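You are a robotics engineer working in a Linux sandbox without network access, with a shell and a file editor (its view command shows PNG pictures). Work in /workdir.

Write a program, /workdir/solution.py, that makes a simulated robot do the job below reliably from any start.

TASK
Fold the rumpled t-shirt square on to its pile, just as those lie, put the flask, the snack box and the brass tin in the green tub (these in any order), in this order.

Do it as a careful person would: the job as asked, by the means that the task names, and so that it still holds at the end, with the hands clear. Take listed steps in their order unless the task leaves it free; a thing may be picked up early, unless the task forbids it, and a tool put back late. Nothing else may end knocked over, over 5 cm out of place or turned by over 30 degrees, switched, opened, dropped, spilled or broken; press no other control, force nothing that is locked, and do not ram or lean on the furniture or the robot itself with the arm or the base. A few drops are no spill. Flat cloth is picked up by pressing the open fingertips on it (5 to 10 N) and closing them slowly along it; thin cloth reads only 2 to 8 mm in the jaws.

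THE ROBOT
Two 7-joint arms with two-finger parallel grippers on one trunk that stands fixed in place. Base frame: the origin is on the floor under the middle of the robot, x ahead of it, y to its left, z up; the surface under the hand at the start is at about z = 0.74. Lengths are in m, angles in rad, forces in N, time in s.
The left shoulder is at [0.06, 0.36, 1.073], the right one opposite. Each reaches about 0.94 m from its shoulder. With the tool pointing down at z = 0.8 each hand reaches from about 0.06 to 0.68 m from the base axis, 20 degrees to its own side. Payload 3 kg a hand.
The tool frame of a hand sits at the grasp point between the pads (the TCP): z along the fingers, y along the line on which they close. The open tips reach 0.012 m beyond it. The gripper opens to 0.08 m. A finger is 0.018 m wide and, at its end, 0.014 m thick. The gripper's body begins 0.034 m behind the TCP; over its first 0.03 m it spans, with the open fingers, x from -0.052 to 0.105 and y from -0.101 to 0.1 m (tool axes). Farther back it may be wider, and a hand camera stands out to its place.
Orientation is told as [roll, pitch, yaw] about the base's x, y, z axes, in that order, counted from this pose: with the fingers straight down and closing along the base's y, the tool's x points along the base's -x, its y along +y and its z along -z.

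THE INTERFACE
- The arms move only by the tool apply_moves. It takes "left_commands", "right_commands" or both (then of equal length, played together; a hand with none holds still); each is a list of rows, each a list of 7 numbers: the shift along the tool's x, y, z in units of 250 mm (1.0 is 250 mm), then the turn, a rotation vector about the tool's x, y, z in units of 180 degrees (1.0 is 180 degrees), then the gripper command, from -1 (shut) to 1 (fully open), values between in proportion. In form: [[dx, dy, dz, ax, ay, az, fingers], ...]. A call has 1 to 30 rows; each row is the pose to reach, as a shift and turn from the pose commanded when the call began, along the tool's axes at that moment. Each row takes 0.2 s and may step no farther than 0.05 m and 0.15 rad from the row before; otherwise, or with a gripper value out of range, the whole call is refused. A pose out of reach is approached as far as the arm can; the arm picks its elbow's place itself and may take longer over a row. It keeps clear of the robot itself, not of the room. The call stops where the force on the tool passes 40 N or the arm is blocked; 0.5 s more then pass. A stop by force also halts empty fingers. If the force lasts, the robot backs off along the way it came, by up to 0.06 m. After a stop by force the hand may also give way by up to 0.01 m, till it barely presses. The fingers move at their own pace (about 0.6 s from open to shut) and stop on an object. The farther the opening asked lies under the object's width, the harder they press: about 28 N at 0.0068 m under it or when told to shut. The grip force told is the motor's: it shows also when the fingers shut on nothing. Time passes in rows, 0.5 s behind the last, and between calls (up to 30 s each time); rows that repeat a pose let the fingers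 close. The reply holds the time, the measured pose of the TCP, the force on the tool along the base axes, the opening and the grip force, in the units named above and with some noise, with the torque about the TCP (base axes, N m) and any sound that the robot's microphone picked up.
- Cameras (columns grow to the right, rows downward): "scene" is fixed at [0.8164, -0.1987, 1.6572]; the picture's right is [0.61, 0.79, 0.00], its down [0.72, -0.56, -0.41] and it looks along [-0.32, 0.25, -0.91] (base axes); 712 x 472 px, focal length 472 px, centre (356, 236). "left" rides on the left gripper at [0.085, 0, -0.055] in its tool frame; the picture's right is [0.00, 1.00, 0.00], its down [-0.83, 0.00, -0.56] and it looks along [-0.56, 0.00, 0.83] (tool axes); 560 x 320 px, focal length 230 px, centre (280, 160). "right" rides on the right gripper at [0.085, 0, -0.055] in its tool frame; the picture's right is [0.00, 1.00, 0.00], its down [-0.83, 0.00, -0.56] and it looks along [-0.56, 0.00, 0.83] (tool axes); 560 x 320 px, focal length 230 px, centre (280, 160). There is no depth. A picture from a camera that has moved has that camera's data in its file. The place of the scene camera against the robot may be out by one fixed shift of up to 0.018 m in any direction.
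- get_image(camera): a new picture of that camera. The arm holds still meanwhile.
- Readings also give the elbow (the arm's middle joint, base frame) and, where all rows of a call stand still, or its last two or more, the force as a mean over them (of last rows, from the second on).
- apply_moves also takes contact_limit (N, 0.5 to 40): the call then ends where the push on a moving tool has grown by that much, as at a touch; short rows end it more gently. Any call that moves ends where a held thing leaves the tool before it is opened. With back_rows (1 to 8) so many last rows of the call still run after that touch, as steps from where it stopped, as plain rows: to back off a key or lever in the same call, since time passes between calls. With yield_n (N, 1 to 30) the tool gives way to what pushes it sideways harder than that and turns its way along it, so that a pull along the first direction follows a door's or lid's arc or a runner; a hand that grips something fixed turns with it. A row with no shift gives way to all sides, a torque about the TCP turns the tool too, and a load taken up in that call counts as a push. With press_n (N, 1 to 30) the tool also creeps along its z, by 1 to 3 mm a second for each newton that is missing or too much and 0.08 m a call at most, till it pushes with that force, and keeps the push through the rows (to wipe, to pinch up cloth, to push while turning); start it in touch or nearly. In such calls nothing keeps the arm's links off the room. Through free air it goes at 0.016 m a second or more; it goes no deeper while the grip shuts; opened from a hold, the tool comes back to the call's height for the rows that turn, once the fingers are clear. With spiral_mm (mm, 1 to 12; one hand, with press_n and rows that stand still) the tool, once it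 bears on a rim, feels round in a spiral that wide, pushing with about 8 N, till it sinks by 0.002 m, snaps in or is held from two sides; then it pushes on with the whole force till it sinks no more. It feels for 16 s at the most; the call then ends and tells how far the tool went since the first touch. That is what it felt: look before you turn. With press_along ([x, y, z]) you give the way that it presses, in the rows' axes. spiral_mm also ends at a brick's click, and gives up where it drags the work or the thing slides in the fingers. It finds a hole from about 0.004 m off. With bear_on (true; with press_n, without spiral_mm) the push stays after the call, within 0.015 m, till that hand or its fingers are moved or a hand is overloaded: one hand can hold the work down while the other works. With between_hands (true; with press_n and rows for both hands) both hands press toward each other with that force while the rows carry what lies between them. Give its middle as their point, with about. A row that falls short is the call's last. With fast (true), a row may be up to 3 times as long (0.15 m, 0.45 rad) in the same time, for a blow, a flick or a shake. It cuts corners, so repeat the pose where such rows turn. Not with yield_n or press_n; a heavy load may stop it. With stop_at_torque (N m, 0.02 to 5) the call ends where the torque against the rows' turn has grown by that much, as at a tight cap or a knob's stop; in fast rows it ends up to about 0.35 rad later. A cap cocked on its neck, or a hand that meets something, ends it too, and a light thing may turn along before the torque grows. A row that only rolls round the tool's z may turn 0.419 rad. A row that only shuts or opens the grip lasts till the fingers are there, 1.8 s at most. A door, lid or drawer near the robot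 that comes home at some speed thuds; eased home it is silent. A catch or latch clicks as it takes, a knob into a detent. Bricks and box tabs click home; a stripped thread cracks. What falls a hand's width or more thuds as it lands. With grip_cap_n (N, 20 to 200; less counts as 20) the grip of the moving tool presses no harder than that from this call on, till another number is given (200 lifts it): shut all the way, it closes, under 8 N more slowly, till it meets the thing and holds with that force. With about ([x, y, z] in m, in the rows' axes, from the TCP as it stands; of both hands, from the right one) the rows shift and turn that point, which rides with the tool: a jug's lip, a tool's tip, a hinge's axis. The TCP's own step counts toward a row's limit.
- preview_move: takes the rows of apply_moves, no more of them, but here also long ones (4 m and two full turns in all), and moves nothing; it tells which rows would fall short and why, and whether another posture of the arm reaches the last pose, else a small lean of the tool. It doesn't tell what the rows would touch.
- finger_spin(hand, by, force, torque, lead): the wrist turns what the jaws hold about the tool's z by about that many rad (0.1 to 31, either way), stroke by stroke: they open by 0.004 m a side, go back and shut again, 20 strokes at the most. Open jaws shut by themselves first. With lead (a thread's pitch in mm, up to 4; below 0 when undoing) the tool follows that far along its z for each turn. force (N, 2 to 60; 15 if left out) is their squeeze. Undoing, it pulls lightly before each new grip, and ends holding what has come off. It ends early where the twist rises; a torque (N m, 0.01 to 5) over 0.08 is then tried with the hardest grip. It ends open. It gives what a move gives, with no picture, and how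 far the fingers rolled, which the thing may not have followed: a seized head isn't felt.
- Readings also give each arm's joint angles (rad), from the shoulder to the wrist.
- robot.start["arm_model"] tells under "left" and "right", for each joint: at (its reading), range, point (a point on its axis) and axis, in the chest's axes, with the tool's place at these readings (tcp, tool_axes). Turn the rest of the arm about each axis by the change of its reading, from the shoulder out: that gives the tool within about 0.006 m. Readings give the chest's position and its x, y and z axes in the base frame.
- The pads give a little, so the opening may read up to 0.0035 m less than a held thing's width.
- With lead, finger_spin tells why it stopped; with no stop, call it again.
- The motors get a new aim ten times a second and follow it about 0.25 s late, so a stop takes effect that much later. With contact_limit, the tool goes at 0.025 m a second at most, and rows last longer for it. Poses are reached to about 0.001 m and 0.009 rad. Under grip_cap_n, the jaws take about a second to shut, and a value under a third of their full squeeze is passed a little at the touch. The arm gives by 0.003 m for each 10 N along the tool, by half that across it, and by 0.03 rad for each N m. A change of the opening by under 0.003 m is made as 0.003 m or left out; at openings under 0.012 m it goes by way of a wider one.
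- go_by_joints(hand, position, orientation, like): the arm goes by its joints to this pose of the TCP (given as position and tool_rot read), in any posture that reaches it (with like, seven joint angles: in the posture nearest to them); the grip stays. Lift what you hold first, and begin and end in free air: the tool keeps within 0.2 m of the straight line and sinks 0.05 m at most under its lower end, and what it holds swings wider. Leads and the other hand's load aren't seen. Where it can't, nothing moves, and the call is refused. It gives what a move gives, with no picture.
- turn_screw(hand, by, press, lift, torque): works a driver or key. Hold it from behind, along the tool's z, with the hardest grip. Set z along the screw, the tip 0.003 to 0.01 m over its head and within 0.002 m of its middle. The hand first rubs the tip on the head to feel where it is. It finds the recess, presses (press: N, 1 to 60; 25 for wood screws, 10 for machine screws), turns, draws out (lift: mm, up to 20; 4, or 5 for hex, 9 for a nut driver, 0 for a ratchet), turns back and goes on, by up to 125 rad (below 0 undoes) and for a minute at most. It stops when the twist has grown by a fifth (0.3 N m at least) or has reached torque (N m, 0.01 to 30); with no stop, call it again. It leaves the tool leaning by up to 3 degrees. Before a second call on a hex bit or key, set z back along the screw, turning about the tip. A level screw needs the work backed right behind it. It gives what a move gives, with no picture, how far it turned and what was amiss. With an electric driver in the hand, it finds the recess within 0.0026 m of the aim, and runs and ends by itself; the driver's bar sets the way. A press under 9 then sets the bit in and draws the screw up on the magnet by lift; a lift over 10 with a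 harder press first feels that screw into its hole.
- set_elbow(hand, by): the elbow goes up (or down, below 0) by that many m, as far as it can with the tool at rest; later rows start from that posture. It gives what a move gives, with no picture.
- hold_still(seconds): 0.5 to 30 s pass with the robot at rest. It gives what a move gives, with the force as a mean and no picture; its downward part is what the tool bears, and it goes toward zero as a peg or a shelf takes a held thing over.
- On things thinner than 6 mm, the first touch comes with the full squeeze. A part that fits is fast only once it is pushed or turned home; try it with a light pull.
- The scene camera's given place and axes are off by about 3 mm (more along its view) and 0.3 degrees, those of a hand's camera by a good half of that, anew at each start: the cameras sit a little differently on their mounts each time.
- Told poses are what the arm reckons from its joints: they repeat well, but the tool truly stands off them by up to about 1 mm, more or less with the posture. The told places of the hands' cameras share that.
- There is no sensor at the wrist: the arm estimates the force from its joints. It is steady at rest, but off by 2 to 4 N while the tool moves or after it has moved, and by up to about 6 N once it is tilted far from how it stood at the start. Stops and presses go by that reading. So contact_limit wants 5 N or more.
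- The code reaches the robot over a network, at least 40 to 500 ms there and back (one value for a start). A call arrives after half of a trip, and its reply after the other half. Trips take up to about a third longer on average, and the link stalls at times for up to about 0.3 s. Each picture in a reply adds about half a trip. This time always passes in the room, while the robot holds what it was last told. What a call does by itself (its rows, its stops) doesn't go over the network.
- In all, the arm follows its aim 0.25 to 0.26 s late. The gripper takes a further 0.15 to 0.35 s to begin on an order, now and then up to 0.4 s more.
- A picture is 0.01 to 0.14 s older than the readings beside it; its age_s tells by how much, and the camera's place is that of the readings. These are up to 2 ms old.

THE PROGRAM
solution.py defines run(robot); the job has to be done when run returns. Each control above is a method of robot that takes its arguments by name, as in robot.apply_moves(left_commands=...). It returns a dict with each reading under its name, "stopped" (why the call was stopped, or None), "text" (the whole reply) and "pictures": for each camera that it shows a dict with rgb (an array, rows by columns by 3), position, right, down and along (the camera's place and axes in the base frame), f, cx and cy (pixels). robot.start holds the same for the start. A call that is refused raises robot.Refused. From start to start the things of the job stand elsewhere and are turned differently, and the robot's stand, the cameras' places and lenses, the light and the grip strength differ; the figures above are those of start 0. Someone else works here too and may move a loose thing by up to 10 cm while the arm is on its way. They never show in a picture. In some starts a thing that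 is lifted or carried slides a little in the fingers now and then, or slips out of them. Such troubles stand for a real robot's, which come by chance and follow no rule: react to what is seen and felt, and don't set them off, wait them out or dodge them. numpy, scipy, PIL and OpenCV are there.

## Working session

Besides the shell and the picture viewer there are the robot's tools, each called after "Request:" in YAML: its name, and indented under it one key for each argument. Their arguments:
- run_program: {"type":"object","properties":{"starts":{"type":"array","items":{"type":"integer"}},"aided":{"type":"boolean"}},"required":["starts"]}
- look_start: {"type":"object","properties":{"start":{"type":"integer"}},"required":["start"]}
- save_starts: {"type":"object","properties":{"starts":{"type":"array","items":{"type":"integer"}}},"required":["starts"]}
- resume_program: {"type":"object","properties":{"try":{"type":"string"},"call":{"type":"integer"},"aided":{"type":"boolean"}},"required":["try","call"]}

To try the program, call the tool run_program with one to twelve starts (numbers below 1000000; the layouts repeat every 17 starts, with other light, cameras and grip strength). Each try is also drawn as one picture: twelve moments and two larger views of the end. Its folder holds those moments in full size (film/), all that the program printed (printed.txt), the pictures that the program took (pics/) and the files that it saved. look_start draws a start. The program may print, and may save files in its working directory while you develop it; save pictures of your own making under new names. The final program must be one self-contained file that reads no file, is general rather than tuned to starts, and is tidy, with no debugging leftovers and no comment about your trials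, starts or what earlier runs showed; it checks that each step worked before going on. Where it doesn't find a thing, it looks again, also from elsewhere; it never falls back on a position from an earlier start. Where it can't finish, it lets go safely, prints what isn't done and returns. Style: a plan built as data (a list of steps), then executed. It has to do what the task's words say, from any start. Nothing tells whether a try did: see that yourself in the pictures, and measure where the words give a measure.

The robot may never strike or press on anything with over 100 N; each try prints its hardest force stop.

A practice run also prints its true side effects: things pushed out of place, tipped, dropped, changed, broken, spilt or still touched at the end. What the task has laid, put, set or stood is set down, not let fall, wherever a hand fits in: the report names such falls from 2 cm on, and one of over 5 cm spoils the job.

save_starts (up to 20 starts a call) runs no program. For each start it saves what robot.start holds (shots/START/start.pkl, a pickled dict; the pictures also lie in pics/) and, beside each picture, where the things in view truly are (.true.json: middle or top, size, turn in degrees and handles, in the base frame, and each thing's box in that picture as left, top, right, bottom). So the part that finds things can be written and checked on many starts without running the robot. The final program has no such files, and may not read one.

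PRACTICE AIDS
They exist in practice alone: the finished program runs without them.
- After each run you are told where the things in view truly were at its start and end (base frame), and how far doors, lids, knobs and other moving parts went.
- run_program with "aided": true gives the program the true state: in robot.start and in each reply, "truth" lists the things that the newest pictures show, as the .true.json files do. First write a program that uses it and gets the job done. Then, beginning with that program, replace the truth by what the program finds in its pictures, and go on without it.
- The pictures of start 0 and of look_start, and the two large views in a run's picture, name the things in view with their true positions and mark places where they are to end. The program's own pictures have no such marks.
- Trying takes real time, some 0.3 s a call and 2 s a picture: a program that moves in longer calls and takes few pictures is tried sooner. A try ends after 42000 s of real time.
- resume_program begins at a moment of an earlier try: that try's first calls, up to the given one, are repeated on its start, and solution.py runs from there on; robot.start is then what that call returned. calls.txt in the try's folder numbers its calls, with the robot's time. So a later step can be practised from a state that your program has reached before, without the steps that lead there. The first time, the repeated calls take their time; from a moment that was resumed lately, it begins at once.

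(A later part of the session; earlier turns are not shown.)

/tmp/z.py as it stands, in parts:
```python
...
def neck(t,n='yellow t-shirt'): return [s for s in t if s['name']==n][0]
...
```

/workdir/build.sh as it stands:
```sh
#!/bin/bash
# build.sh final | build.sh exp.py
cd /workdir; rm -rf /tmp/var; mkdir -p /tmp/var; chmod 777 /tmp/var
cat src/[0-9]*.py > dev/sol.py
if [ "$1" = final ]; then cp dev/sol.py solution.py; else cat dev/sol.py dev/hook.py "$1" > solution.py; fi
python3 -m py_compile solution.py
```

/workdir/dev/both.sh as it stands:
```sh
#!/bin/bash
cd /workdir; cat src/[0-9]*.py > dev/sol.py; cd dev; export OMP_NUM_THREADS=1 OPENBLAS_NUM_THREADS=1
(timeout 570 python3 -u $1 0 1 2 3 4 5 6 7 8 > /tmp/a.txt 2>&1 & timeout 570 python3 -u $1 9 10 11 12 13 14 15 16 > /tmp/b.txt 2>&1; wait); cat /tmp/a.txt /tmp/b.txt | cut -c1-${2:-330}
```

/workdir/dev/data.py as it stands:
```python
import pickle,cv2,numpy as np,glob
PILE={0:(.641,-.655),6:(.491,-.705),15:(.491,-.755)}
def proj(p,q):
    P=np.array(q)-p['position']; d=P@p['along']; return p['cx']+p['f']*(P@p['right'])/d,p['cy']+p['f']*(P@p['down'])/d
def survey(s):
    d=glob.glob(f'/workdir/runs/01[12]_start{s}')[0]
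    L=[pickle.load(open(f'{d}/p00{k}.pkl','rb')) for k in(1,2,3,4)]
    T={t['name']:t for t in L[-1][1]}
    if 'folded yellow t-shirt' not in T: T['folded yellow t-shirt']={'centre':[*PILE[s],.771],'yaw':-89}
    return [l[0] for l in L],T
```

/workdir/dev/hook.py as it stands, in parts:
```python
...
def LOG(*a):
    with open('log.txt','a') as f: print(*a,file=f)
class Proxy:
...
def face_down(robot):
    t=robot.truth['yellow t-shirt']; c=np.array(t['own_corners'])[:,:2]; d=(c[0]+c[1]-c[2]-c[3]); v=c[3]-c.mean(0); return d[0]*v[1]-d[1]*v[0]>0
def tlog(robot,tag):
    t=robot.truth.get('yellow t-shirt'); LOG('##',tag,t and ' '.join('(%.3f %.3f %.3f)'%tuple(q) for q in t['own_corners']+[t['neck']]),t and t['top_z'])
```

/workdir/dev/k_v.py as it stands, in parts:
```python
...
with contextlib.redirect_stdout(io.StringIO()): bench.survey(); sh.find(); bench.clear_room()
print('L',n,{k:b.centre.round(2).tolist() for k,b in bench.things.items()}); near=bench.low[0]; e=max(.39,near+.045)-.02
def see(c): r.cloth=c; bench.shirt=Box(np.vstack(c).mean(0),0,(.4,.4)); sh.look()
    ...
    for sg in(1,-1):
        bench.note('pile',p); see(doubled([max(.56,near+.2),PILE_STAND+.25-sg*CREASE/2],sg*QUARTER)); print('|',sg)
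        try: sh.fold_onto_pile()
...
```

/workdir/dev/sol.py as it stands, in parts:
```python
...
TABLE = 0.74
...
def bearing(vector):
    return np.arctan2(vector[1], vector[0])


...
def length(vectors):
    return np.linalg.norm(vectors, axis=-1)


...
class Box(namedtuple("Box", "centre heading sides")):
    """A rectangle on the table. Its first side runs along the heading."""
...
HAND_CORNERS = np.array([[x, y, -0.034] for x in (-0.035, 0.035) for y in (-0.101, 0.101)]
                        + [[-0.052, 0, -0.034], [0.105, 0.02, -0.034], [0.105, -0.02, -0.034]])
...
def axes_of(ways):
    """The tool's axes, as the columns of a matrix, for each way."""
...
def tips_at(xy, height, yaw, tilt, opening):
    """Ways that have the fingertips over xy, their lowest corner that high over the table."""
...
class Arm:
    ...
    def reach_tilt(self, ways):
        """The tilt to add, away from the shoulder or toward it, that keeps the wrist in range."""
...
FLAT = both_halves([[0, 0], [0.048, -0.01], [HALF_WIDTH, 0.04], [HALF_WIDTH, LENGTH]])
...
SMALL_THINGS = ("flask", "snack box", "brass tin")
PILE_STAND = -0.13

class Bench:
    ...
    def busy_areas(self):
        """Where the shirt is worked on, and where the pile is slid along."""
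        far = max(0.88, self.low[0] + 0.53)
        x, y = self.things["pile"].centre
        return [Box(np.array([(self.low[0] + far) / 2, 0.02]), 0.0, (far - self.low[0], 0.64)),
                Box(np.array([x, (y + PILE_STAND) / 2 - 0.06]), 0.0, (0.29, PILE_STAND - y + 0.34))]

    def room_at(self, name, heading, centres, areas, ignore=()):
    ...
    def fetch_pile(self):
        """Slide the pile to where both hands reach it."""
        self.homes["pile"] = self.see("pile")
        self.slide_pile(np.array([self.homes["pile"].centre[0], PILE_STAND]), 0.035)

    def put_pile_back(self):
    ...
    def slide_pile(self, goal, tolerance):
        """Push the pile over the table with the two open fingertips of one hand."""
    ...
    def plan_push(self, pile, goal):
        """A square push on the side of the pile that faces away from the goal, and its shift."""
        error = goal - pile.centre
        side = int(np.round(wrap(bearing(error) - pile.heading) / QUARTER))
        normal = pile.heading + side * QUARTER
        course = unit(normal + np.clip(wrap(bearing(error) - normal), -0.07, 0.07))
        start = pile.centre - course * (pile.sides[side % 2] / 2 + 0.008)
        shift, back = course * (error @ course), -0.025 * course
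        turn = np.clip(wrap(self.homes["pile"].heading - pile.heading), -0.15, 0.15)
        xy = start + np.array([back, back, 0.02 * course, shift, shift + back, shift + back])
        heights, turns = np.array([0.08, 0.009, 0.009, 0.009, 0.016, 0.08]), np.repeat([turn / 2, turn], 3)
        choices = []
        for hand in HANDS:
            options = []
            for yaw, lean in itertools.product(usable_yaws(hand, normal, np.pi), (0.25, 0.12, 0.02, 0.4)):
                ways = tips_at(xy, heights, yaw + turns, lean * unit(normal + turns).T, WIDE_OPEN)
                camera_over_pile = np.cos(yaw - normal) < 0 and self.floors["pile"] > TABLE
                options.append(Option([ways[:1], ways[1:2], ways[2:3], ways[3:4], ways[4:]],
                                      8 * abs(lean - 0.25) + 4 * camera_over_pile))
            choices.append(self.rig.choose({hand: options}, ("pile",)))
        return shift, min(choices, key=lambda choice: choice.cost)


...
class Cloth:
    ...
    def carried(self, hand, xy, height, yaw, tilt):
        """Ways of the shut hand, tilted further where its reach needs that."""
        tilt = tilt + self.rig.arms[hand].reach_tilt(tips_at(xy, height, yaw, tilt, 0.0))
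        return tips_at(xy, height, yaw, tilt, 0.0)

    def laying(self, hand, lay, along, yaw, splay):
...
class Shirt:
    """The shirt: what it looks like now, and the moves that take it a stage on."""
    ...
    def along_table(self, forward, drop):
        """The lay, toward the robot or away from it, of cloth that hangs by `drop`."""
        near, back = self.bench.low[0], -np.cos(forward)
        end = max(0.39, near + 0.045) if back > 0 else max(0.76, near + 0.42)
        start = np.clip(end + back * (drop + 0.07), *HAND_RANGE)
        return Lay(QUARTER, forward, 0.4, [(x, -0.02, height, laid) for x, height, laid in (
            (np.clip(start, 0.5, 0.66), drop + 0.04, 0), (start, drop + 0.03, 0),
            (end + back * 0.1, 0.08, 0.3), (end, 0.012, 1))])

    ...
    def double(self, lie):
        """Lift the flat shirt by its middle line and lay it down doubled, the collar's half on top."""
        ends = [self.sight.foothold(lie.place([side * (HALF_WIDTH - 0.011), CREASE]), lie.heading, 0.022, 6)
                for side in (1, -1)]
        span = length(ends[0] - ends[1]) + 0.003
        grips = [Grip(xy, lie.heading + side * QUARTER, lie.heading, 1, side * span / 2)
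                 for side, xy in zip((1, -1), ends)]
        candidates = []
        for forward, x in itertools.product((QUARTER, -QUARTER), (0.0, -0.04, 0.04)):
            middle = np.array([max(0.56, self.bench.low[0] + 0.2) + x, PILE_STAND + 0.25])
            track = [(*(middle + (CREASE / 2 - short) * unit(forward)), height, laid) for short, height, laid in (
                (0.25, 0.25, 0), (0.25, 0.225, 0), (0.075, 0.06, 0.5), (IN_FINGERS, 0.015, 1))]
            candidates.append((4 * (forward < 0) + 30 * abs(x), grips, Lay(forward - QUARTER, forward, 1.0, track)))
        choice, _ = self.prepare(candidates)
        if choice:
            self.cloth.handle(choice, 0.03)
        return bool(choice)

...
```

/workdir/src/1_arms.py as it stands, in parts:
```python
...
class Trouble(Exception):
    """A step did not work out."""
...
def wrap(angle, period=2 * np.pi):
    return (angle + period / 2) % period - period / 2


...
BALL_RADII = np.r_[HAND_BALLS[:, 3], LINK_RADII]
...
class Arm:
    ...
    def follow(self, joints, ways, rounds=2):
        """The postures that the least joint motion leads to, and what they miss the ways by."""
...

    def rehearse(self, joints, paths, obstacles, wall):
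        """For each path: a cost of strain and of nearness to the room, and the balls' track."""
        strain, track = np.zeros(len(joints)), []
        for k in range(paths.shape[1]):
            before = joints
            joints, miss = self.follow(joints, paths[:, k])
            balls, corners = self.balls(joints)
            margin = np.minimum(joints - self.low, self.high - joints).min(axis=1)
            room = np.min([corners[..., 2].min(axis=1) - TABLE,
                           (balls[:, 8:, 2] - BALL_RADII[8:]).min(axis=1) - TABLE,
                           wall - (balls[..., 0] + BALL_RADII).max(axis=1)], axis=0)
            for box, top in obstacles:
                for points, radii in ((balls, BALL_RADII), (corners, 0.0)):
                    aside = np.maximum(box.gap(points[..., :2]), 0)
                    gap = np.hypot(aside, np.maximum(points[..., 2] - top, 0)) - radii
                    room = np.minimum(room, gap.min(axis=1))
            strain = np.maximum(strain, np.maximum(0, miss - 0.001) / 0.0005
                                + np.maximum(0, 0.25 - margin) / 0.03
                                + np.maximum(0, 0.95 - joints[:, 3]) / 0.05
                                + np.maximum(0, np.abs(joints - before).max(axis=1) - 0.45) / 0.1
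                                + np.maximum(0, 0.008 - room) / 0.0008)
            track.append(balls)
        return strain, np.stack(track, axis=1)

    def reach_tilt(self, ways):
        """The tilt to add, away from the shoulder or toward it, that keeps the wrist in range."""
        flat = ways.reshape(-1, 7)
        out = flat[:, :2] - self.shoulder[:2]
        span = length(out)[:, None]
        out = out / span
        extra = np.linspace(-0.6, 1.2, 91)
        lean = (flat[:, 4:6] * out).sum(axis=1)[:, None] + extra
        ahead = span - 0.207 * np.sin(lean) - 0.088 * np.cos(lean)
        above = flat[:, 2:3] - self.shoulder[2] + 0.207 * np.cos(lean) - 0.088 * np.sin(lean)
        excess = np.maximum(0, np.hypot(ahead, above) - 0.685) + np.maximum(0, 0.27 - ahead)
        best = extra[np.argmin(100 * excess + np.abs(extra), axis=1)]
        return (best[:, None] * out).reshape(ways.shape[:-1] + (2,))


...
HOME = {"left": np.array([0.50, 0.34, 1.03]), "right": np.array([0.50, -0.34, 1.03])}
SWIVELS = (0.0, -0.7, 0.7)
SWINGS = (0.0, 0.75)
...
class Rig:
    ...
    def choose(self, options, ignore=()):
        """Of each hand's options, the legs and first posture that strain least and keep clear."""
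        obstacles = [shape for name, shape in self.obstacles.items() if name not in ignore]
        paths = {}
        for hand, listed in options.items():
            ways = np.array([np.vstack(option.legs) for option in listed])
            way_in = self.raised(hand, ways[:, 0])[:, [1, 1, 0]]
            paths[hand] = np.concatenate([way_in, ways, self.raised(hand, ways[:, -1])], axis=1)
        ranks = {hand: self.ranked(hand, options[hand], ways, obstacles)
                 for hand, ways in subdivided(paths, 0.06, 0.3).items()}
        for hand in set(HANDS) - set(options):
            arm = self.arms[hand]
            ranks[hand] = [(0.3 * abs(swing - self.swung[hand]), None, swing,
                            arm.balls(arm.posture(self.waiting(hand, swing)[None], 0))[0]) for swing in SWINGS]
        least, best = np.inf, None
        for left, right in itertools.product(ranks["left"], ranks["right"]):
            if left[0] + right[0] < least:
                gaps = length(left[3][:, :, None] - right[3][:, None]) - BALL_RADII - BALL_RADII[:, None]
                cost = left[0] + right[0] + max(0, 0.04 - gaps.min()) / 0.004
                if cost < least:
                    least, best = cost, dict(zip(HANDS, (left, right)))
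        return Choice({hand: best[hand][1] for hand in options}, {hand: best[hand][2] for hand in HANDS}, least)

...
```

```bash
cd /workdir; cat dev/kin.py; cat dev/lg.sh; ls runs; ls runs/016* | head -30; cat dev/e_push.py | head -40
```

```text
"""kinematic stand-in for the robot, to catch errors offline"""
import pickle,numpy as np,sys,cv2,time
sys.path.insert(0,'/workdir/dev')
import sol
from sol import *
from data import survey
RGB={'tub':(30,110,40),'flask':(30,60,170),'snack box':(190,60,40),'brass tin':(190,140,30),'pile':(190,140,20)}
class Kin:
    class Refused(Exception): pass
    def __init__(s,n):
        s.start=pickle.load(open(f'/workdir/shots/{n}/start.pkl','rb')); s.t=0
        T=survey(n)[1]; c=lambda k:np.array(T[k]['centre'][:2]); h=lambda k:np.radians(T[k]['yaw'])+QUARTER
        s.th={k:Box(c(m),h(m),KINDS[k].patch) for k,m in {'tub':'green tub','flask':'flask','snack box':'snack box','brass tin':'brass tin','pile':'folded yellow t-shirt'}.items()}
        p=s.th['pile'].centre; s.low=np.array([p[0]-.245,p[1]+1.055-1.4]); s.high=s.low+[.72,1.4]
        hc=c('yellow t-shirt'); s.cloth=[hc+np.array([[.1,.07],[0,.11],[-.1,.06],[-.16,-.02],[-.08,-.05],[.03,-.11],[.1,-.08]])]
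        s.arms={k:Arm(s.start['arm_model'][k],np.array(s.start['chest position'])) for k in HANDS}
        s.q={k:np.array(s.start[k+'_joint angles']) for k in HANDS}; s.w={k:.08 for k in HANDS}; s.held={k:None for k in HANDS}; s.script=[]
        s.pose={k:(np.array(s.start[k+'_position']),Rotation.from_euler('xyz',s.start[k+'_tool_rot']).as_matrix()@FINGERS_DOWN) for k in HANDS}
    def reply(s):
        r={'stopped':None,'text':'','time':s.t}
        for k in HANDS:
            p,R=s.pose[k]; r[k+'_position']=list(p); r[k+'_tool_rot']=list(Rotation.from_matrix(R@FINGERS_DOWN).as_euler('xyz')); r[k+'_width']=s.w[k]; r[k+'_joint angles']=list(s.q[k]); r[k+'_wrist_force']=[0,0,max(0,.757-p[2])*3300]
        return r
    def apply_moves(s,**kw):
        for k in HANDS:
            rows=kw.get(k+'_commands')
            if not rows: continue
            p0,R0=s.pose[k]; assert len(rows)<=30
            for r in np.array(rows):
                p=p0+R0@r[:3]*.25; R=R0@Rotation.from_rotvec(r[3:6]*np.pi).as_matrix(); pp,PR=s.pose[k]
                assert length(p-pp)<=.05 and Rotation.from_matrix(PR.T@R).magnitude()<=.15,(length(p-pp),Rotation.from_matrix(PR.T@R).magnitude())
                s.pose[k]=(p,R); q,miss=s.arms[k].follow(s.q[k][None],way_of(p,R,np.zeros(7))[None],3); s.q[k]=q[0]
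                if miss[0]>.004: print('  MISS',k,p.round(3),miss.round(3))
                w=(r[6]+1)*.04; h=s.held[k]
                if h in s.th:
                    a=wrap(bearing(R[:2,1])-bearing(PR[:2,1])); b=s.th[h]; s.th[h]=Box(p[:2]+spun(b.centre-pp[:2],a),b.heading+a,b.sides)
                if w<.001 and not h:
                    s.held[k]='cloth'; s.w[k]=.003
                    for n in SMALL_THINGS+('tub',):
                        if (abs(s.th[n].gap(p[:2]))<.012 if n=='tub' else length(s.th[n].centre-p[:2])<.012): s.held[k]=n; s.w[k]=GRASPS[n].width; break
                elif w>.001:
                    s.w[k]=w; s.held[k]=None
                    if h=='cloth' and 'cloth' not in s.held.values() and s.script: s.cloth=s.script.pop(0)
                b=s.th['pile']
                if w>.07 and p[2]<.775 and b.gap(p[:2])<.012 and b.gap(p[:2])<b.gap(pp[:2]): s.th['pile']=b._replace(centre=b.centre+p[:2]-pp[:2])
        s.t+=.5+.2*len(kw.get('left_commands') or kw.get('right_commands')); return s.reply()
    def go_by_joints(s,hand,position,orientation,like):
        s.q[hand]=np.array(like); s.pose[hand]=(np.array(position),Rotation.from_euler('xyz',orientation).as_matrix()@FINGERS_DOWN); s.t+=5; return s.reply()
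    def get_image(s,camera):
        p,R=s.pose[camera]; pic=dict(position=p+R@CAMERA_ON_TOOL,right=R@[0,1,0],down=R@[-.8285,0,-.56],along=R@[-.56,0,.8285],f=230,cx=280,cy=160)
        im=np.full((320,560,3),(120,110,100),np.uint8)
        def poly(xy,z,col,z2=None):
            P=np.stack(in_picture(pic,xy,z),1)
            if z2: P=cv2.convexHull(np.vstack([P,np.stack(in_picture(pic,xy,z2),1)]).astype(np.float32))[:,0]
            if np.abs(P).max()<5000: cv2.fillPoly(im,[np.int32(P*16)],col,shift=4)
        v,u=np.indices((320,560)); xy=on_plane(pic,np.c_[u.ravel(),v.ravel()],TABLE); im[((xy>s.low)&(xy<s.high)).all(1).reshape(320,560)]=(80,110,135)
        for c in s.cloth:
            if len(c)>2: poly(c,TABLE+.003,(190,140,20))
        for n in('pile','tub')+SMALL_THINGS[::-1]:
            K=KINDS[n]; b=s.th[n]; xy=b.rim() if n not in('flask','brass tin') else b.centre+unit(np.arange(16)*np.pi/8).T*K.patch[0]/2
            poly(xy,TABLE+K.height,RGB[n],TABLE+K.height-K.coloured)
        pic['rgb']=im; return {'pictures':{camera:pic}}
SHAPE=both_halves([[0,0],[.048,-.01],[.13,.028],[.25,.085],[.197,.175],[.157,.16],[.156,.41]])
def flat(neck,h): return [Lie(np.array(neck),h).place(SHAPE)]
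def doubled(neck,h): L=Lie(np.array(neck),h); return [L.place(np.minimum(SHAPE,[9,CREASE])),L.place(DOUBLED)]
sol.lowest_tip=lambda p,top: top-[.03*np.sin(top[0]*999),-.03,.44]
sol.find_collar=lambda p,lie,z,search=0:(.04+.001*np.cos(lie.heading+np.pi),lie.neck)
_b=Rig.enter
def b(self,c):
    import inspect; n=[f.function for f in inspect.stack()[1:7] if f.function not in('begin','lift','handle','hh','spread_by')]
    if n[0]!='look_down' or c.cost>3: print('   ',n[0],'%.1f'%c.cost,{h[0]:l[1][-1][:6].round(2).tolist() for h,l in c.legs.items()} if VERB and n[0]!='look_down' else '')
    _b(self,c)
Rig.enter=b; VERB=False
def explain(rig,c):
    paths={}
    for h,l in c.legs.items():
        w=np.vstack(l); paths[h]=np.concatenate([rig.raised(h,w[0])[::-1],w,rig.raised(h,w[-1])])
    d=subdivided(paths,.06,.3); tr={}; print('  cost %.1f'%c.cost)
    for h in HANDS:
        arm=rig.arms[h]
        if h not in d: tr[h]=arm.balls(arm.posture(rig.waiting(h,c.postures[h])[None],0))[0]; continue
        q=c.postures[h][None]; rows=[]; T=[]
        for k,w in enumerate(d[h]):
            cost,t=arm.rehearse(q,w[None,None],list(rig.obstacles.values()),rig.wall); q0=q; q,m=arm.follow(q,w[None]); T.append(t[0,0]); rows.append((cost[0],k,w,q[0],m[0],np.abs(q-q0).max()))
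        tr[h]=np.array(T); c0,k,w,q,m,j=max(rows,key=lambda r:r[0]); mg=np.minimum(q-arm.low,arm.high-q)
        print('   ',h,'%.1f at %d/%d'%(c0,k,len(rows)),w[:6].round(2),'miss %.0f margin j%d %.2f elbow %.2f jump %.2f'%(m*1000,mg.argmin()+1,mg.min(),q[3],j),'pinch',c.legs[h][1][-1][:6].round(2))
    g=length(tr['left'][:,:,None]-tr['right'][:,None])-BALL_RADII-BALL_RADII[:,None]; print('    gap %.3f'%g.min(),np.unravel_index(g.argmin(),g.shape))
_pl=Cloth.plan
def pl(s,*a):
    c=_pl(s,*a)
    if VERB and c.cost>VERB: explain(s.rig,c)
    return c
Cloth.plan=pl
_h=Cloth.handle
def hh(s,c,*a):
    print('[%s]'%','.join('%.2f/%.2f'%tuple(c.legs[h][3][-1][:2]) for h in HANDS))
    return _h(s,c,*a)
Cloth.handle=hh
#!/bin/bash
# lg.sh run [from-pattern] : compact log
grep -v 'look_down\|take_posture\|go_home\|swing_out\|carry\|^  choice' /workdir/runs/$1/log.txt | sed -n "/${2:-.}/,\$p" | sed 's/_logged_begin//; s/np.float64//g; s/<handle//; s/<perform//' | grep -v 'begin< [0-9]* |[^|]*$' | cut -c1-${3:-190}
002_start1
003_start1
004_start0
004_start5
004_start6
005_start22
005_start39
005_start5
005_start56
005_start73
005_start90
006_start22
006_start39
006_start5
007_start22
007_start39
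007_start5
007_start56
008_start56
009_start56
010_start56
011_start0
011_start1
011_start2
011_start3
011_start4
011_start5
011_start6
011_start7
011_start8
012_start10
012_start11
012_start12
012_start13
012_start14
012_start15
012_start16
012_start9
013_start1
013_start12
013_start22
013_start3
013_start5
013_start9
014_start56
015_start56
016_start22
016_start39
016_start5
runs/016_start22:
VARIANT_1
calls.txt
film
film.png
log.txt
p001.pkl
p002.pkl
p003.pkl
p004.pkl
p005.pkl
p006.pkl
p007.pkl
p008.pkl
p009.pkl
p010.pkl
p011.pkl
p012.pkl
pics
printed.txt
readings.pk
solution.py

runs/016_start39:
VARIANT_0
calls.txt
film
film.png
log.txt
p001.pkl
def run(robot):
    v=variant(); robot=Proxy(robot); rig=Rig(robot); bench=Bench(rig)
    def pl():
        rig.picture('right'); return [(t['centre'][:2],t['yaw']) for t in rig.robot.r.get_image(camera='right')['truth'] if 'folded' in t['name']]
    bench.note('pile',Box(np.array([.49,-.56]),0,KINDS['pile'].sides)); rig.wall=.95
    for lean,h,step in [[(0.02,.005,.016),(.25,.004,.016)],[(.25,.008,.03),(.02,.012,.03)],[(.5,.002,.008),(.12,.006,.016)]][v]:
      for d in (-1,1):
        pile=bench.see('pile'); n=np.array([0,d]); st=pile.centre-n*(.0945+.009)
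        xy=np.array([st-.025*n,st-.025*n]+[st+k*.05*n for k in range(5)]+[st+.175*n]*2); hs=np.array([.08]+[h]*7+[.08])
        yaw=-QUARTER*d if 0 else QUARTER*d
        ways=tips_at(xy[:, :]*[1,1]-[0,0],hs,yaw,lean*n,WIDE_OPEN)
        if d==1 and pile.centre[1]>-.6: pass
        ch=rig.choose({'right':[Option([w[None] for w in ways],0)]},('pile',)); ch=ch._replace(cost=0); LOG('## PUSH',lean,h,step,d); rig.begin(ch)
        for k in range(1,9): rig.play(ch,k,step=step if k<7 else .045)
        bench.note('pile',pile._replace(centre=pile.centre+.2*n)); bench.see('pile'); LOG('## at',pl())
    rig.go_home()
```

```bash
cd /workdir; python3 - <<'E'
import re
p='src/5_cloth.py'; s=open(p).read()
s=s.replace('''        """Ways of the shut hand, tilted further where its reach needs that."""
        tilt = tilt + self.rig.arms[hand].reach_tilt(tips_at(xy, height, yaw, tilt, 0.0))
        return tips_at(xy, height, yaw, tilt, 0.0)
''','''        """Ways of the shut hand: tilted further where its reach needs that, and clear of the table."""
        tilt = tilt + self.rig.arms[hand].reach_tilt(tips_at(xy, height, yaw, tilt, 0.0))
        ways = tips_at(xy, height, yaw, tilt, 0.0)
        ways[..., 2] = np.maximum(ways[..., 2], TABLE + 0.012 - (axes_of(ways)[..., 2, :] @ HAND_CORNERS.T).min(axis=-1))
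        return ways
''')
s=s.replace("candidates.append((4 * (forward < 0) + 30","candidates.append((12 * (forward < 0) + 30")
s=s.replace("end = max(0.39, near + 0.045)","end = max(0.41, near + 0.045)")
s=s.replace("PILE_STAND + 0.25","PILE_STAND[1] + 0.25")
open(p,'w').write(s)
p='src/4_things.py'; s=open(p).read()
s=s.replace("PILE_STAND = -0.13","PILE_STAND = np.array([0.565, -0.13])")
s=s.replace('''        x, y = self.things["pile"].centre
        return [Box(np.array([(self.low[0] + far) / 2, 0.02]), 0.0, (far - self.low[0], 0.64)),
                Box(np.array([x, (y + PILE_STAND) / 2 - 0.06]), 0.0, (0.29, PILE_STAND - y + 0.34))]
''','''        lane = self.pile_stand() - self.things["pile"].centre
        return [Box(np.array([(self.low[0] + far) / 2, 0.02]), 0.0, (far - self.low[0], 0.64)),
                Box(self.pile_stand() - lane / 2 - [0, 0.06], bearing(lane), (length(lane) + 0.34, 0.29))]

    def pile_stand(self):
        """Where both hands reach the pile."""
        return np.array([min(self.things["pile"].centre[0], PILE_STAND[0]), PILE_STAND[1]])
''')
s=s.replace('''        """Slide the pile to where both hands reach it."""
        self.homes["pile"] = self.see("pile")
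        self.slide_pile(np.array([self.homes["pile"].centre[0], PILE_STAND]), 0.035)
''','''        self.homes["pile"] = self.see("pile")
        self.slide_pile(self.pile_stand(), 0.035)
''')
s=s.replace("-0.07, 0.07))","-0.3, 0.3))")
open(p,'w').write(s)
E
sed -i 's/PILE_STAND+/PILE_STAND[1]+/g; s/max(.39,near/max(.41,near/' dev/k_all.py dev/k_v.py; cat src/[0-9]*.py > dev/sol.py; cd dev; export OMP_NUM_THREADS=1 OPENBLAS_NUM_THREADS=1; (python3 k_v.py 0 hfp > /tmp/a.txt 2>&1 & python3 k_v.py 11 he > /tmp/b.txt 2>&1; wait); cat /tmp/a.txt /tmp/b.txt | cut -c1-220
```

```text
L 0 {'tub': [0.89, -0.44], 'flask': [0.51, -0.94], 'snack box': [0.51, -0.77], 'brass tin': [0.63, -0.93], 'pile': [0.69, -0.66]}
  cost 4.3
    right 2.5 at 53/58 [ 0.45 -0.24  0.93  0.    0.19  0.24] miss 1 margin j4 0.20 elbow 2.83 jump 0.40 pinch [ 0.52 -0.34  0.76 -1.28  0.09 -0.29]
    gap 0.393 (np.int64(54), np.int64(4), np.int64(4))
    hang_and_spread 4.3 
  cost 39.7
    left 39.7 at 42/48 [ 0.45  0.2   0.89 -1.3   0.31 -0.11] miss 19 margin j4 0.16 elbow 2.87 jump 0.46 pinch [ 0.56 -0.12  1.05 -1.3   0.51 -1.83]
    gap 0.094 (np.int64(18), np.int64(5), np.int64(4))
    catch 39.7 
[0.86/0.13,0.86/-0.17]
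    spread_by_hem 0.3 
| flip True
    slide_pile 3.3 
| 1
  cost 14.2
    left 0.0 at 0/63 [ 0.53  0.32  1.02 -1.58 -0.    0.  ] miss 0 margin j4 0.64 elbow 2.39 jump 0.10 pinch [ 0.74  0.21  0.76 -1.58 -0.   -0.  ]
    right 6.8 at 60/63 [ 0.54 -0.24  1.01  3.16 -0.07 -0.11] miss 4 margin j4 0.79 elbow 2.25 jump 0.53 pinch [0.74 0.05 0.76 1.56 0.   0.15]
    gap 0.017 (np.int64(45), np.int64(10), np.int64(15))
  cost 16.8
    left 0.2 at 56/66 [ 0.47 -0.19  0.98  0.02  0.28  0.33] miss 1 margin j2 0.61 elbow 1.44 jump 0.37 pinch [ 0.56  0.21  0.76 -1.58 -0.   -0.  ]
    right 7.4 at 13/66 [0.56 0.06 0.76 1.56 0.   0.  ] miss 0 margin j2 0.77 elbow 1.73 jump 0.01 pinch [0.56 0.06 0.76 1.56 0.   0.  ]
    gap 0.011 (np.int64(33), np.int64(9), np.int64(14))
TROUBLE
| -1
  cost 10.1
    left 0.3 at 37/57 [ 0.62 -0.31  0.89 -3.12  0.39 -0.59] miss 1 margin j2 0.66 elbow 1.17 jump 0.21 pinch [ 0.56  0.18  0.76 -1.57  0.   -0.  ]
    right 1.5 at 3/57 [ 0.53 -0.13  1.    1.57  0.   -0.09] miss 2 margin j4 0.83 elbow 2.21 jump 0.33 pinch [ 0.55  0.03  0.76  1.57  0.   -0.15]
    gap 0.014 (np.int64(49), np.int64(15), np.int64(10))
  cost 4.5
    left 0.0 at 0/67 [ 0.53  0.32  1.02 -1.57 -0.    0.  ] miss 0 margin j4 0.65 elbow 2.39 jump 0.12 pinch [ 0.74  0.19  0.76 -1.57  0.   -0.  ]
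    right 0.0 at 0/67 [ 0.53 -0.29  1.02  1.57  0.    0.02] miss 0 margin j4 0.65 elbow 2.39 jump 0.11 pinch [ 0.74  0.03  0.76  1.57 -0.    0.15]
    gap 0.028 (np.int64(43), np.int64(15), np.int64(10))
[0.62/-0.20,0.47/-0.21]
    fold_onto_pile 4.5 
L 11 {'tub': [0.86, -0.61], 'flask': [0.41, -0.99], 'snack box': [0.41, -0.69], 'brass tin': [0.81, -0.42], 'pile': [0.59, -0.71]}
    hang_and_spread 1.4 
  cost 3.0
    left 3.0 at 11/48 [ 0.4   0.03  1.11 -0.8   0.84 -0.86] miss 1 margin j5 0.17 elbow 2.60 jump 0.49 pinch [ 0.56 -0.12  1.05 -1.3   0.51 -1.83]
    gap 0.097 (np.int64(18), np.int64(5), np.int64(4))
    catch 3.0 
  cost 6.8
    left 2.5 at 43/56 [ 0.44  0.12  0.79 -1.57  0.26 -0.12] miss 2 margin j4 0.58 elbow 2.46 jump 0.57 pinch [ 0.41  0.18  0.76 -0.4  -0.51  0.22]
    right 0.7 at 48/56 [ 0.37 -0.15  0.89  1.57  0.15 -0.17] miss 0 margin j4 0.23 elbow 2.81 jump 0.25 pinch [ 0.65  0.08  0.76  2.74 -0.28  0.12]
    gap 0.054 (np.int64(14), np.int64(10), np.int64(16))
  cost 15.2
    left 3.3 at 48/60 [ 0.41  0.11  0.77 -1.17  0.4   0.  ] miss 2 margin j4 0.56 elbow 2.47 jump 0.61 pinch [ 0.65  0.08  0.76 -3.15 -0.15  0.  ]
    right 1.3 at 51/60 [ 0.37 -0.15  0.85  1.97  0.08 -0.06] miss 0 margin j4 0.21 elbow 2.83 jump 0.21 pinch [ 0.4   0.19  0.76 -0.    0.3  -0.  ]
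    gap 0.021 (np.int64(8), np.int64(13), np.int64(10))
[0.77/0.12,0.77/-0.16]
    spread_by_hem 0.3 
True
```

```bash
cd /workdir; python3 - <<'E'
p='src/1_arms.py'; s=open(p).read()
a=s.index('    def rehearse('); b=s.index('    def reach_tilt')
s=s[:a]+'''    def rehearse(self, joints, paths, obstacles, wall):
        """For each path: a cost of strain and of nearness to the room, and the balls' track.

        Strain counts little once the hand has opened for the last time.
        """
        cost, track = np.zeros(len(joints)), []
        last_held = max(np.flatnonzero(paths[0, :, 6] == 0), default=paths.shape[1])
        for k in range(paths.shape[1]):
            before = joints
            joints, miss = self.follow(joints, paths[:, k])
            balls, corners = self.balls(joints)
            margin = np.minimum(joints - self.low, self.high - joints).min(axis=1)
            strain = (np.maximum(0, miss - 0.001) / 0.0005 + np.maximum(0, 0.25 - margin) / 0.03
                      + np.maximum(0, 0.95 - joints[:, 3]) / 0.05
                      + np.maximum(0, np.abs(joints - before).max(axis=1) - 0.45) / 0.1)
            room = np.min([corners[..., 2].min(axis=1) - TABLE,
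                           (balls[:, 8:, 2] - BALL_RADII[8:]).min(axis=1) - TABLE,
                           wall - (balls[..., 0] + BALL_RADII).max(axis=1)], axis=0)
            for box, top in obstacles:
                for points, radii in ((balls, BALL_RADII), (corners, 0.0)):
                    aside = np.maximum(box.gap(points[..., :2]), 0)
                    gap = np.hypot(aside, np.maximum(points[..., 2] - top, 0)) - radii
                    room = np.minimum(room, gap.min(axis=1))
            weight = 0.15 if k > last_held + 3 else 1.0
            cost = np.maximum(cost, weight * strain + np.maximum(0, 0.008 - room) / 0.0008)
            track.append(balls)
        return cost, np.stack(track, axis=1)

'''+s[b:]
s=s.replace("max(0, 0.04 - gaps.min()) / 0.004","max(0, 0.032 - gaps.min()) / 0.004")
s=s.replace("SWIVELS = (0.0, -0.7, 0.7)","SWIVELS = (0.0, -0.7, 0.7)")
open(p,'w').write(s)
E
cat > dev/e_full.py <<'E'
LIMIT=95*60
def _wrap(cls,name,fmt):
    f=getattr(cls,name)
    def g(*a,**k):
        r=f(*a,**k); LOG('  #',name,fmt(r,a)); return r
    setattr(cls,name,g)
_wrap(Sight,'fit',lambda r,a:('FLAT' if a[1] is FLAT else 'DBL',r[0].neck.round(3).tolist(),round(wrap(r[0].heading),2),round(r[1],3),'area %.3f'%a[0].area))
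_wrap(Sight,'hem',lambda r,a:None if r is None else r.round(3).tolist())
for _n in('spread_by_hem','spread_by_sleeves','double'): _wrap(Shirt,_n,lambda r,a:r)
_wrap(Cloth,'pinch',lambda r,a:r); _wrap(Cloth,'catch',lambda r,a:r); _wrap(Cloth,'lay',lambda r,a:r)
_wrap(Bench,'see',lambda r,a:(a[1],r.centre.round(3).tolist(),round(r.heading,2)))
_fc=find_collar
def find_collar(*a,**k):
    r=_fc(*a,**k); LOG('  # collar %.3f'%r[0],np.round(r[1],3).tolist()); return r
_lt=lowest_tip
def lowest_tip(*a):
    r=_lt(*a); LOG('  # lowest',None if r is None else r.round(3).tolist()); return r
_look=Shirt.look
def _l(s):
    if _time.time()-s.rig.robot.t0>LIMIT and 'pile' not in s.bench.homes: raise Trouble('time limit')
    _look(s); tlog(s.rig.robot,'look down=%s'%(face_down(s.rig.robot) if s.rig.robot.truth else '?'))
Shirt.look=_l
_mp=make_plan
def make_plan(bench,shirt):
    def w(st):
        def f():
            LOG('## STEP',st.title)
            try: st.action()
            except Trouble as e: LOG('## TROUBLE',e); raise
            except bench.rig.robot.Refused: raise
            except Exception:
                import traceback; LOG('## CRASH',traceback.format_exc()); raise Trouble('crash')
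        return st._replace(action=f)
    return [w(s) for s in _mp(bench,shirt)]
_run=run
def run(robot): _run(Proxy(robot))
E
dev/both.sh k_all.py 520
```

```text
0 near 0.45 hang 1.7 catch 6.4 MISS right [ 0.452 -0.229 0.888] [0.018] [0.49/0.11,0.49/-0.15] hem 5.2 [0.49/0.13,0.49/-0.17] hem 2.7 [0.86/0.13,0.86/-0.17] hem 0.3 | flip [0.76/0.22,0.46/0.22] double 3.4 | flip False [0.75/0.03,0.46/0.02] double 3.7 P 3.3 | [0.46/-0.04,0.63/-0.04] pile 7.1 | [0.62/-0.20,0.47/-0.21] pile 2.5 P 4.0 t=456 cpu 61
1 near 0.40 hang 1.2 catch 4.1 [0.81/0.12,0.81/-0.16] hem 0.3 [0.44/0.13,0.44/-0.17] hem 2.2 [0.81/0.13,0.81/-0.17] hem 0.3 | flip [0.74/0.22,0.45/0.22] double 2.3 [0.44/0.13,0.44/-0.17] hem 2.7 | flip [0.41/0.22,0.69/0.21] double 3.0 P 0.0 | [0.47/-0.05,0.63/-0.05] pile 3.5 | [0.62/-0.21,0.46/-0.21] pile 4.6 MISS right [ 0.465 -0.025 0.946] [0.041] MISS right [ 0.465 -0.042 0.956] [0.008] P 4.0 t=498 cpu 38
2 near 0.24 hang 3.9 catch 3.0 [0.76/0.11,0.76/-0.15] hem 0.3 [0.41/0.13,0.41/-0.17] hem 1.2 [0.76/0.13,0.76/-0.17] hem 0.3 | flip [0.71/0.22,0.41/0.22] double 1.1 [0.41/0.13,0.41/-0.17] hem 1.3 | flip [0.38/0.21,0.66/0.21] double 1.0 P 0.0 | [0.39/-0.05,0.55/-0.05] pile 1.9 | [0.55/-0.05,0.39/-0.05] pile 7.5 P 4.0 t=496 cpu 28
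3 near 0.30 hang 1.4 catch 3.1 [0.76/0.11,0.76/-0.15] hem 0.3 [0.41/0.13,0.41/-0.17] hem 1.2 [0.76/0.13,0.76/-0.17] hem 0.3 | flip [0.71/0.22,0.41/0.22] double 4.4 [0.41/0.13,0.41/-0.17] hem 1.2 | flip [0.41/0.21,0.70/0.21] double 3.5 P 0.0 | [0.44/-0.05,0.60/-0.05] pile 3.3 | [0.60/-0.21,0.44/-0.21] pile 3.5 P 4.0 t=491 cpu 29
4 near 0.45 hang 1.7 catch 7.2 MISS left [0.446 0.189 0.889] [0.017] [0.49/0.11,0.49/-0.16] hem 5.3 [0.49/0.13,0.49/-0.17] hem 2.7 [0.86/0.13,0.86/-0.17] hem 0.3 | flip [0.46/0.02,0.75/0.02] double 1.8 | flip False [0.75/0.03,0.46/0.02] double 3.3 P 0.0 | [0.46/-0.04,0.63/-0.04] pile 5.7 | [0.62/-0.20,0.46/-0.20] pile 3.6 P 4.0 t=454 cpu 78
5 near 0.24 hang 2.9 catch 3.0 [0.76/0.11,0.76/-0.15] hem 0.3 [0.41/0.13,0.41/-0.17] hem 1.2 [0.76/0.13,0.76/-0.17] hem 0.3 | flip [0.71/0.22,0.41/0.22] double 1.1 [0.41/0.13,0.41/-0.17] hem 1.2 | flip [0.38/0.21,0.66/0.21] double 1.0 P 0.0 | [0.39/-0.05,0.55/-0.05] pile 1.9 | [0.55/-0.05,0.39/-0.05] pile 7.3 P 4.0 t=505 cpu 43
6 near 0.25 hang 3.0 catch 3.1 [0.41/0.11,0.41/-0.15] hem 5.2 [0.41/0.13,0.41/-0.17] hem 1.2 [0.76/0.13,0.76/-0.17] hem 0.3 | flip [0.71/0.22,0.41/0.22] double 1.2 [0.41/0.13,0.41/-0.17] hem 1.2 | flip [0.41/0.22,0.70/0.21] double 1.9 P 0.0 | [0.39/-0.05,0.55/-0.05] pile 1.9 | [0.55/-0.21,0.40/-0.21] pile 5.9 P 4.0 t=496 cpu 32
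7 near 0.20 hang 4.6 catch 3.3 [0.41/0.11,0.41/-0.15] hem 5.2 [0.41/0.13,0.41/-0.17] hem 1.2 [0.76/0.13,0.76/-0.17] hem 0.3 | flip [0.71/0.22,0.41/0.22] double 1.3 [0.41/0.13,0.41/-0.17] hem 1.3 | flip [0.38/0.21,0.66/0.21] double 0.9 P 0.0 | [0.34/-0.05,0.50/-0.05] pile 2.0 | TROUBLE P 4.0 t=456 cpu 29
8 near 0.20 hang 5.3 catch 2.9 [0.41/0.11,0.41/-0.15] hem 5.2 [0.41/0.13,0.41/-0.17] hem 1.2 [0.76/0.13,0.76/-0.17] hem 0.3 | flip [0.71/0.22,0.41/0.22] double 1.3 [0.41/0.13,0.41/-0.17] hem 1.3 | flip [0.38/0.21,0.66/0.21] double 0.9 P 0.0 | [0.34/-0.05,0.50/-0.05] pile 2.0 | TROUBLE P 4.0 t=458 cpu 29
9 near 0.24 hang 1.7 catch 3.0 [0.76/0.11,0.76/-0.15] hem 0.3 [0.41/0.13,0.41/-0.17] hem 1.2 [0.76/0.13,0.76/-0.17] hem 0.3 | flip [0.71/0.22,0.41/0.22] double 1.1 [0.41/0.13,0.41/-0.17] hem 1.2 | flip [0.38/0.21,0.66/0.21] double 1.0 P 0.0 | [0.39/-0.05,0.55/-0.05] pile 1.9 | [0.55/-0.05,0.39/-0.05] pile 7.5 P 4.0 t=500 cpu 44
10 near 0.30 hang 1.4 catch 3.1 [0.41/0.11,0.41/-0.15] hem 5.2 [0.41/0.13,0.41/-0.17] hem 1.2 [0.76/0.13,0.76/-0.17] hem 0.3 | flip [0.71/0.22,0.41/0.22] double 1.3 [0.41/0.13,0.41/-0.17] hem 1.3 | flip [0.38/0.21,0.66/0.21] double 0.9 P 0.0 | [0.44/-0.05,0.60/-0.05] pile 3.3 | [0.60/-0.21,0.44/-0.22] pile 2.0 P 4.0 t=495 cpu 40
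11 near 0.35 hang 1.4 catch 3.0 [0.41/0.11,0.41/-0.15] hem 5.1 [0.41/0.13,0.41/-0.17] hem 1.2 [0.77/0.13,0.77/-0.17] hem 0.3 | flip [0.71/0.22,0.41/0.22] double 1.2 [0.41/0.13,0.41/-0.17] hem 1.2 | flip [0.41/0.22,0.70/0.21] double 2.0 P 0.0 | [0.46/-0.05,0.63/-0.05] pile 3.3 | [0.62/-0.21,0.47/-0.22] pile 3.1 P 4.0 t=495 cpu 34
12 near 0.25 hang 3.0 catch 3.0 [0.41/0.11,0.41/-0.15] hem 5.3 [0.41/0.13,0.41/-0.17] hem 1.2 [0.76/0.13,0.76/-0.17] hem 0.3 | flip [0.71/0.22,0.41/0.22] double 1.3 [0.41/0.13,0.41/-0.17] hem 1.3 | flip [0.38/0.21,0.66/0.21] double 0.9 P 0.0 | [0.39/-0.05,0.55/-0.05] pile 1.9 | [0.55/-0.21,0.40/-0.21] pile 6.0 P 4.0 t=501 cpu 32
13 near 0.24 hang 1.8 catch 3.1 [0.76/0.11,0.76/-0.15] hem 0.3 [0.41/0.13,0.41/-0.17] hem 1.2 [0.76/0.13,0.76/-0.17] hem 0.3 | flip [0.71/0.22,0.41/0.22] double 1.1 [0.41/0.13,0.41/-0.17] hem 1.2 | flip [0.38/0.21,0.66/0.21] double 1.0 P 0.0 | [0.39/-0.05,0.55/-0.05] pile 1.9 | [0.55/-0.05,0.39/-0.05] pile 7.6 P 4.0 t=496 cpu 34
14 near 0.30 hang 2.9 catch 3.0 [0.76/0.11,0.76/-0.15] hem 0.3 [0.41/0.13,0.41/-0.17] hem 1.2 [0.76/0.13,0.76/-0.17] hem 0.3 | flip [0.67/0.22,0.37/0.22] double 1.3 [0.41/0.13,0.41/-0.17] hem 1.2 | flip [0.38/0.21,0.66/0.21] double 0.9 P 0.0 | [0.44/-0.05,0.60/-0.05] pile 3.3 | [0.60/-0.21,0.44/-0.21] pile 3.6 P 4.0 t=496 cpu 30
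15 near 0.25 hang 2.4 catch 3.0 [0.41/0.11,0.41/-0.15] hem 5.1 [0.41/0.13,0.41/-0.17] hem 1.2 [0.76/0.13,0.76/-0.17] hem 0.3 | flip [0.71/0.22,0.41/0.22] double 1.2 [0.41/0.13,0.41/-0.17] hem 1.2 | flip [0.41/0.22,0.70/0.21] double 1.9 P 0.0 | [0.39/-0.05,0.55/-0.05] pile 1.9 | [0.55/-0.21,0.40/-0.21] pile 6.0 P 4.0 t=503 cpu 44
16 near 0.35 hang 1.5 catch 3.0 [0.41/0.11,0.41/-0.15] hem 5.2 [0.41/0.13,0.41/-0.17] hem 1.2 [0.77/0.13,0.77/-0.17] hem 0.3 | flip [0.71/0.22,0.41/0.22] double 1.3 [0.41/0.13,0.41/-0.17] hem 1.3 | flip [0.38/0.21,0.66/0.21] double 0.9 P 0.0 | [0.47/-0.05,0.63/-0.05] pile 3.2 | [0.62/-0.21,0.46/-0.21] pile 4.8 P 4.0 t=475 cpu 33
```

```bash
cd /workdir; ./build.sh dev/e_full.py; tail -5 solution.py
```

```text
                import traceback; LOG('## CRASH',traceback.format_exc()); raise Trouble('crash')
        return st._replace(action=f)
    return [w(s) for s in _mp(bench,shirt)]
_run=run
def run(robot): _run(Proxy(robot))
```

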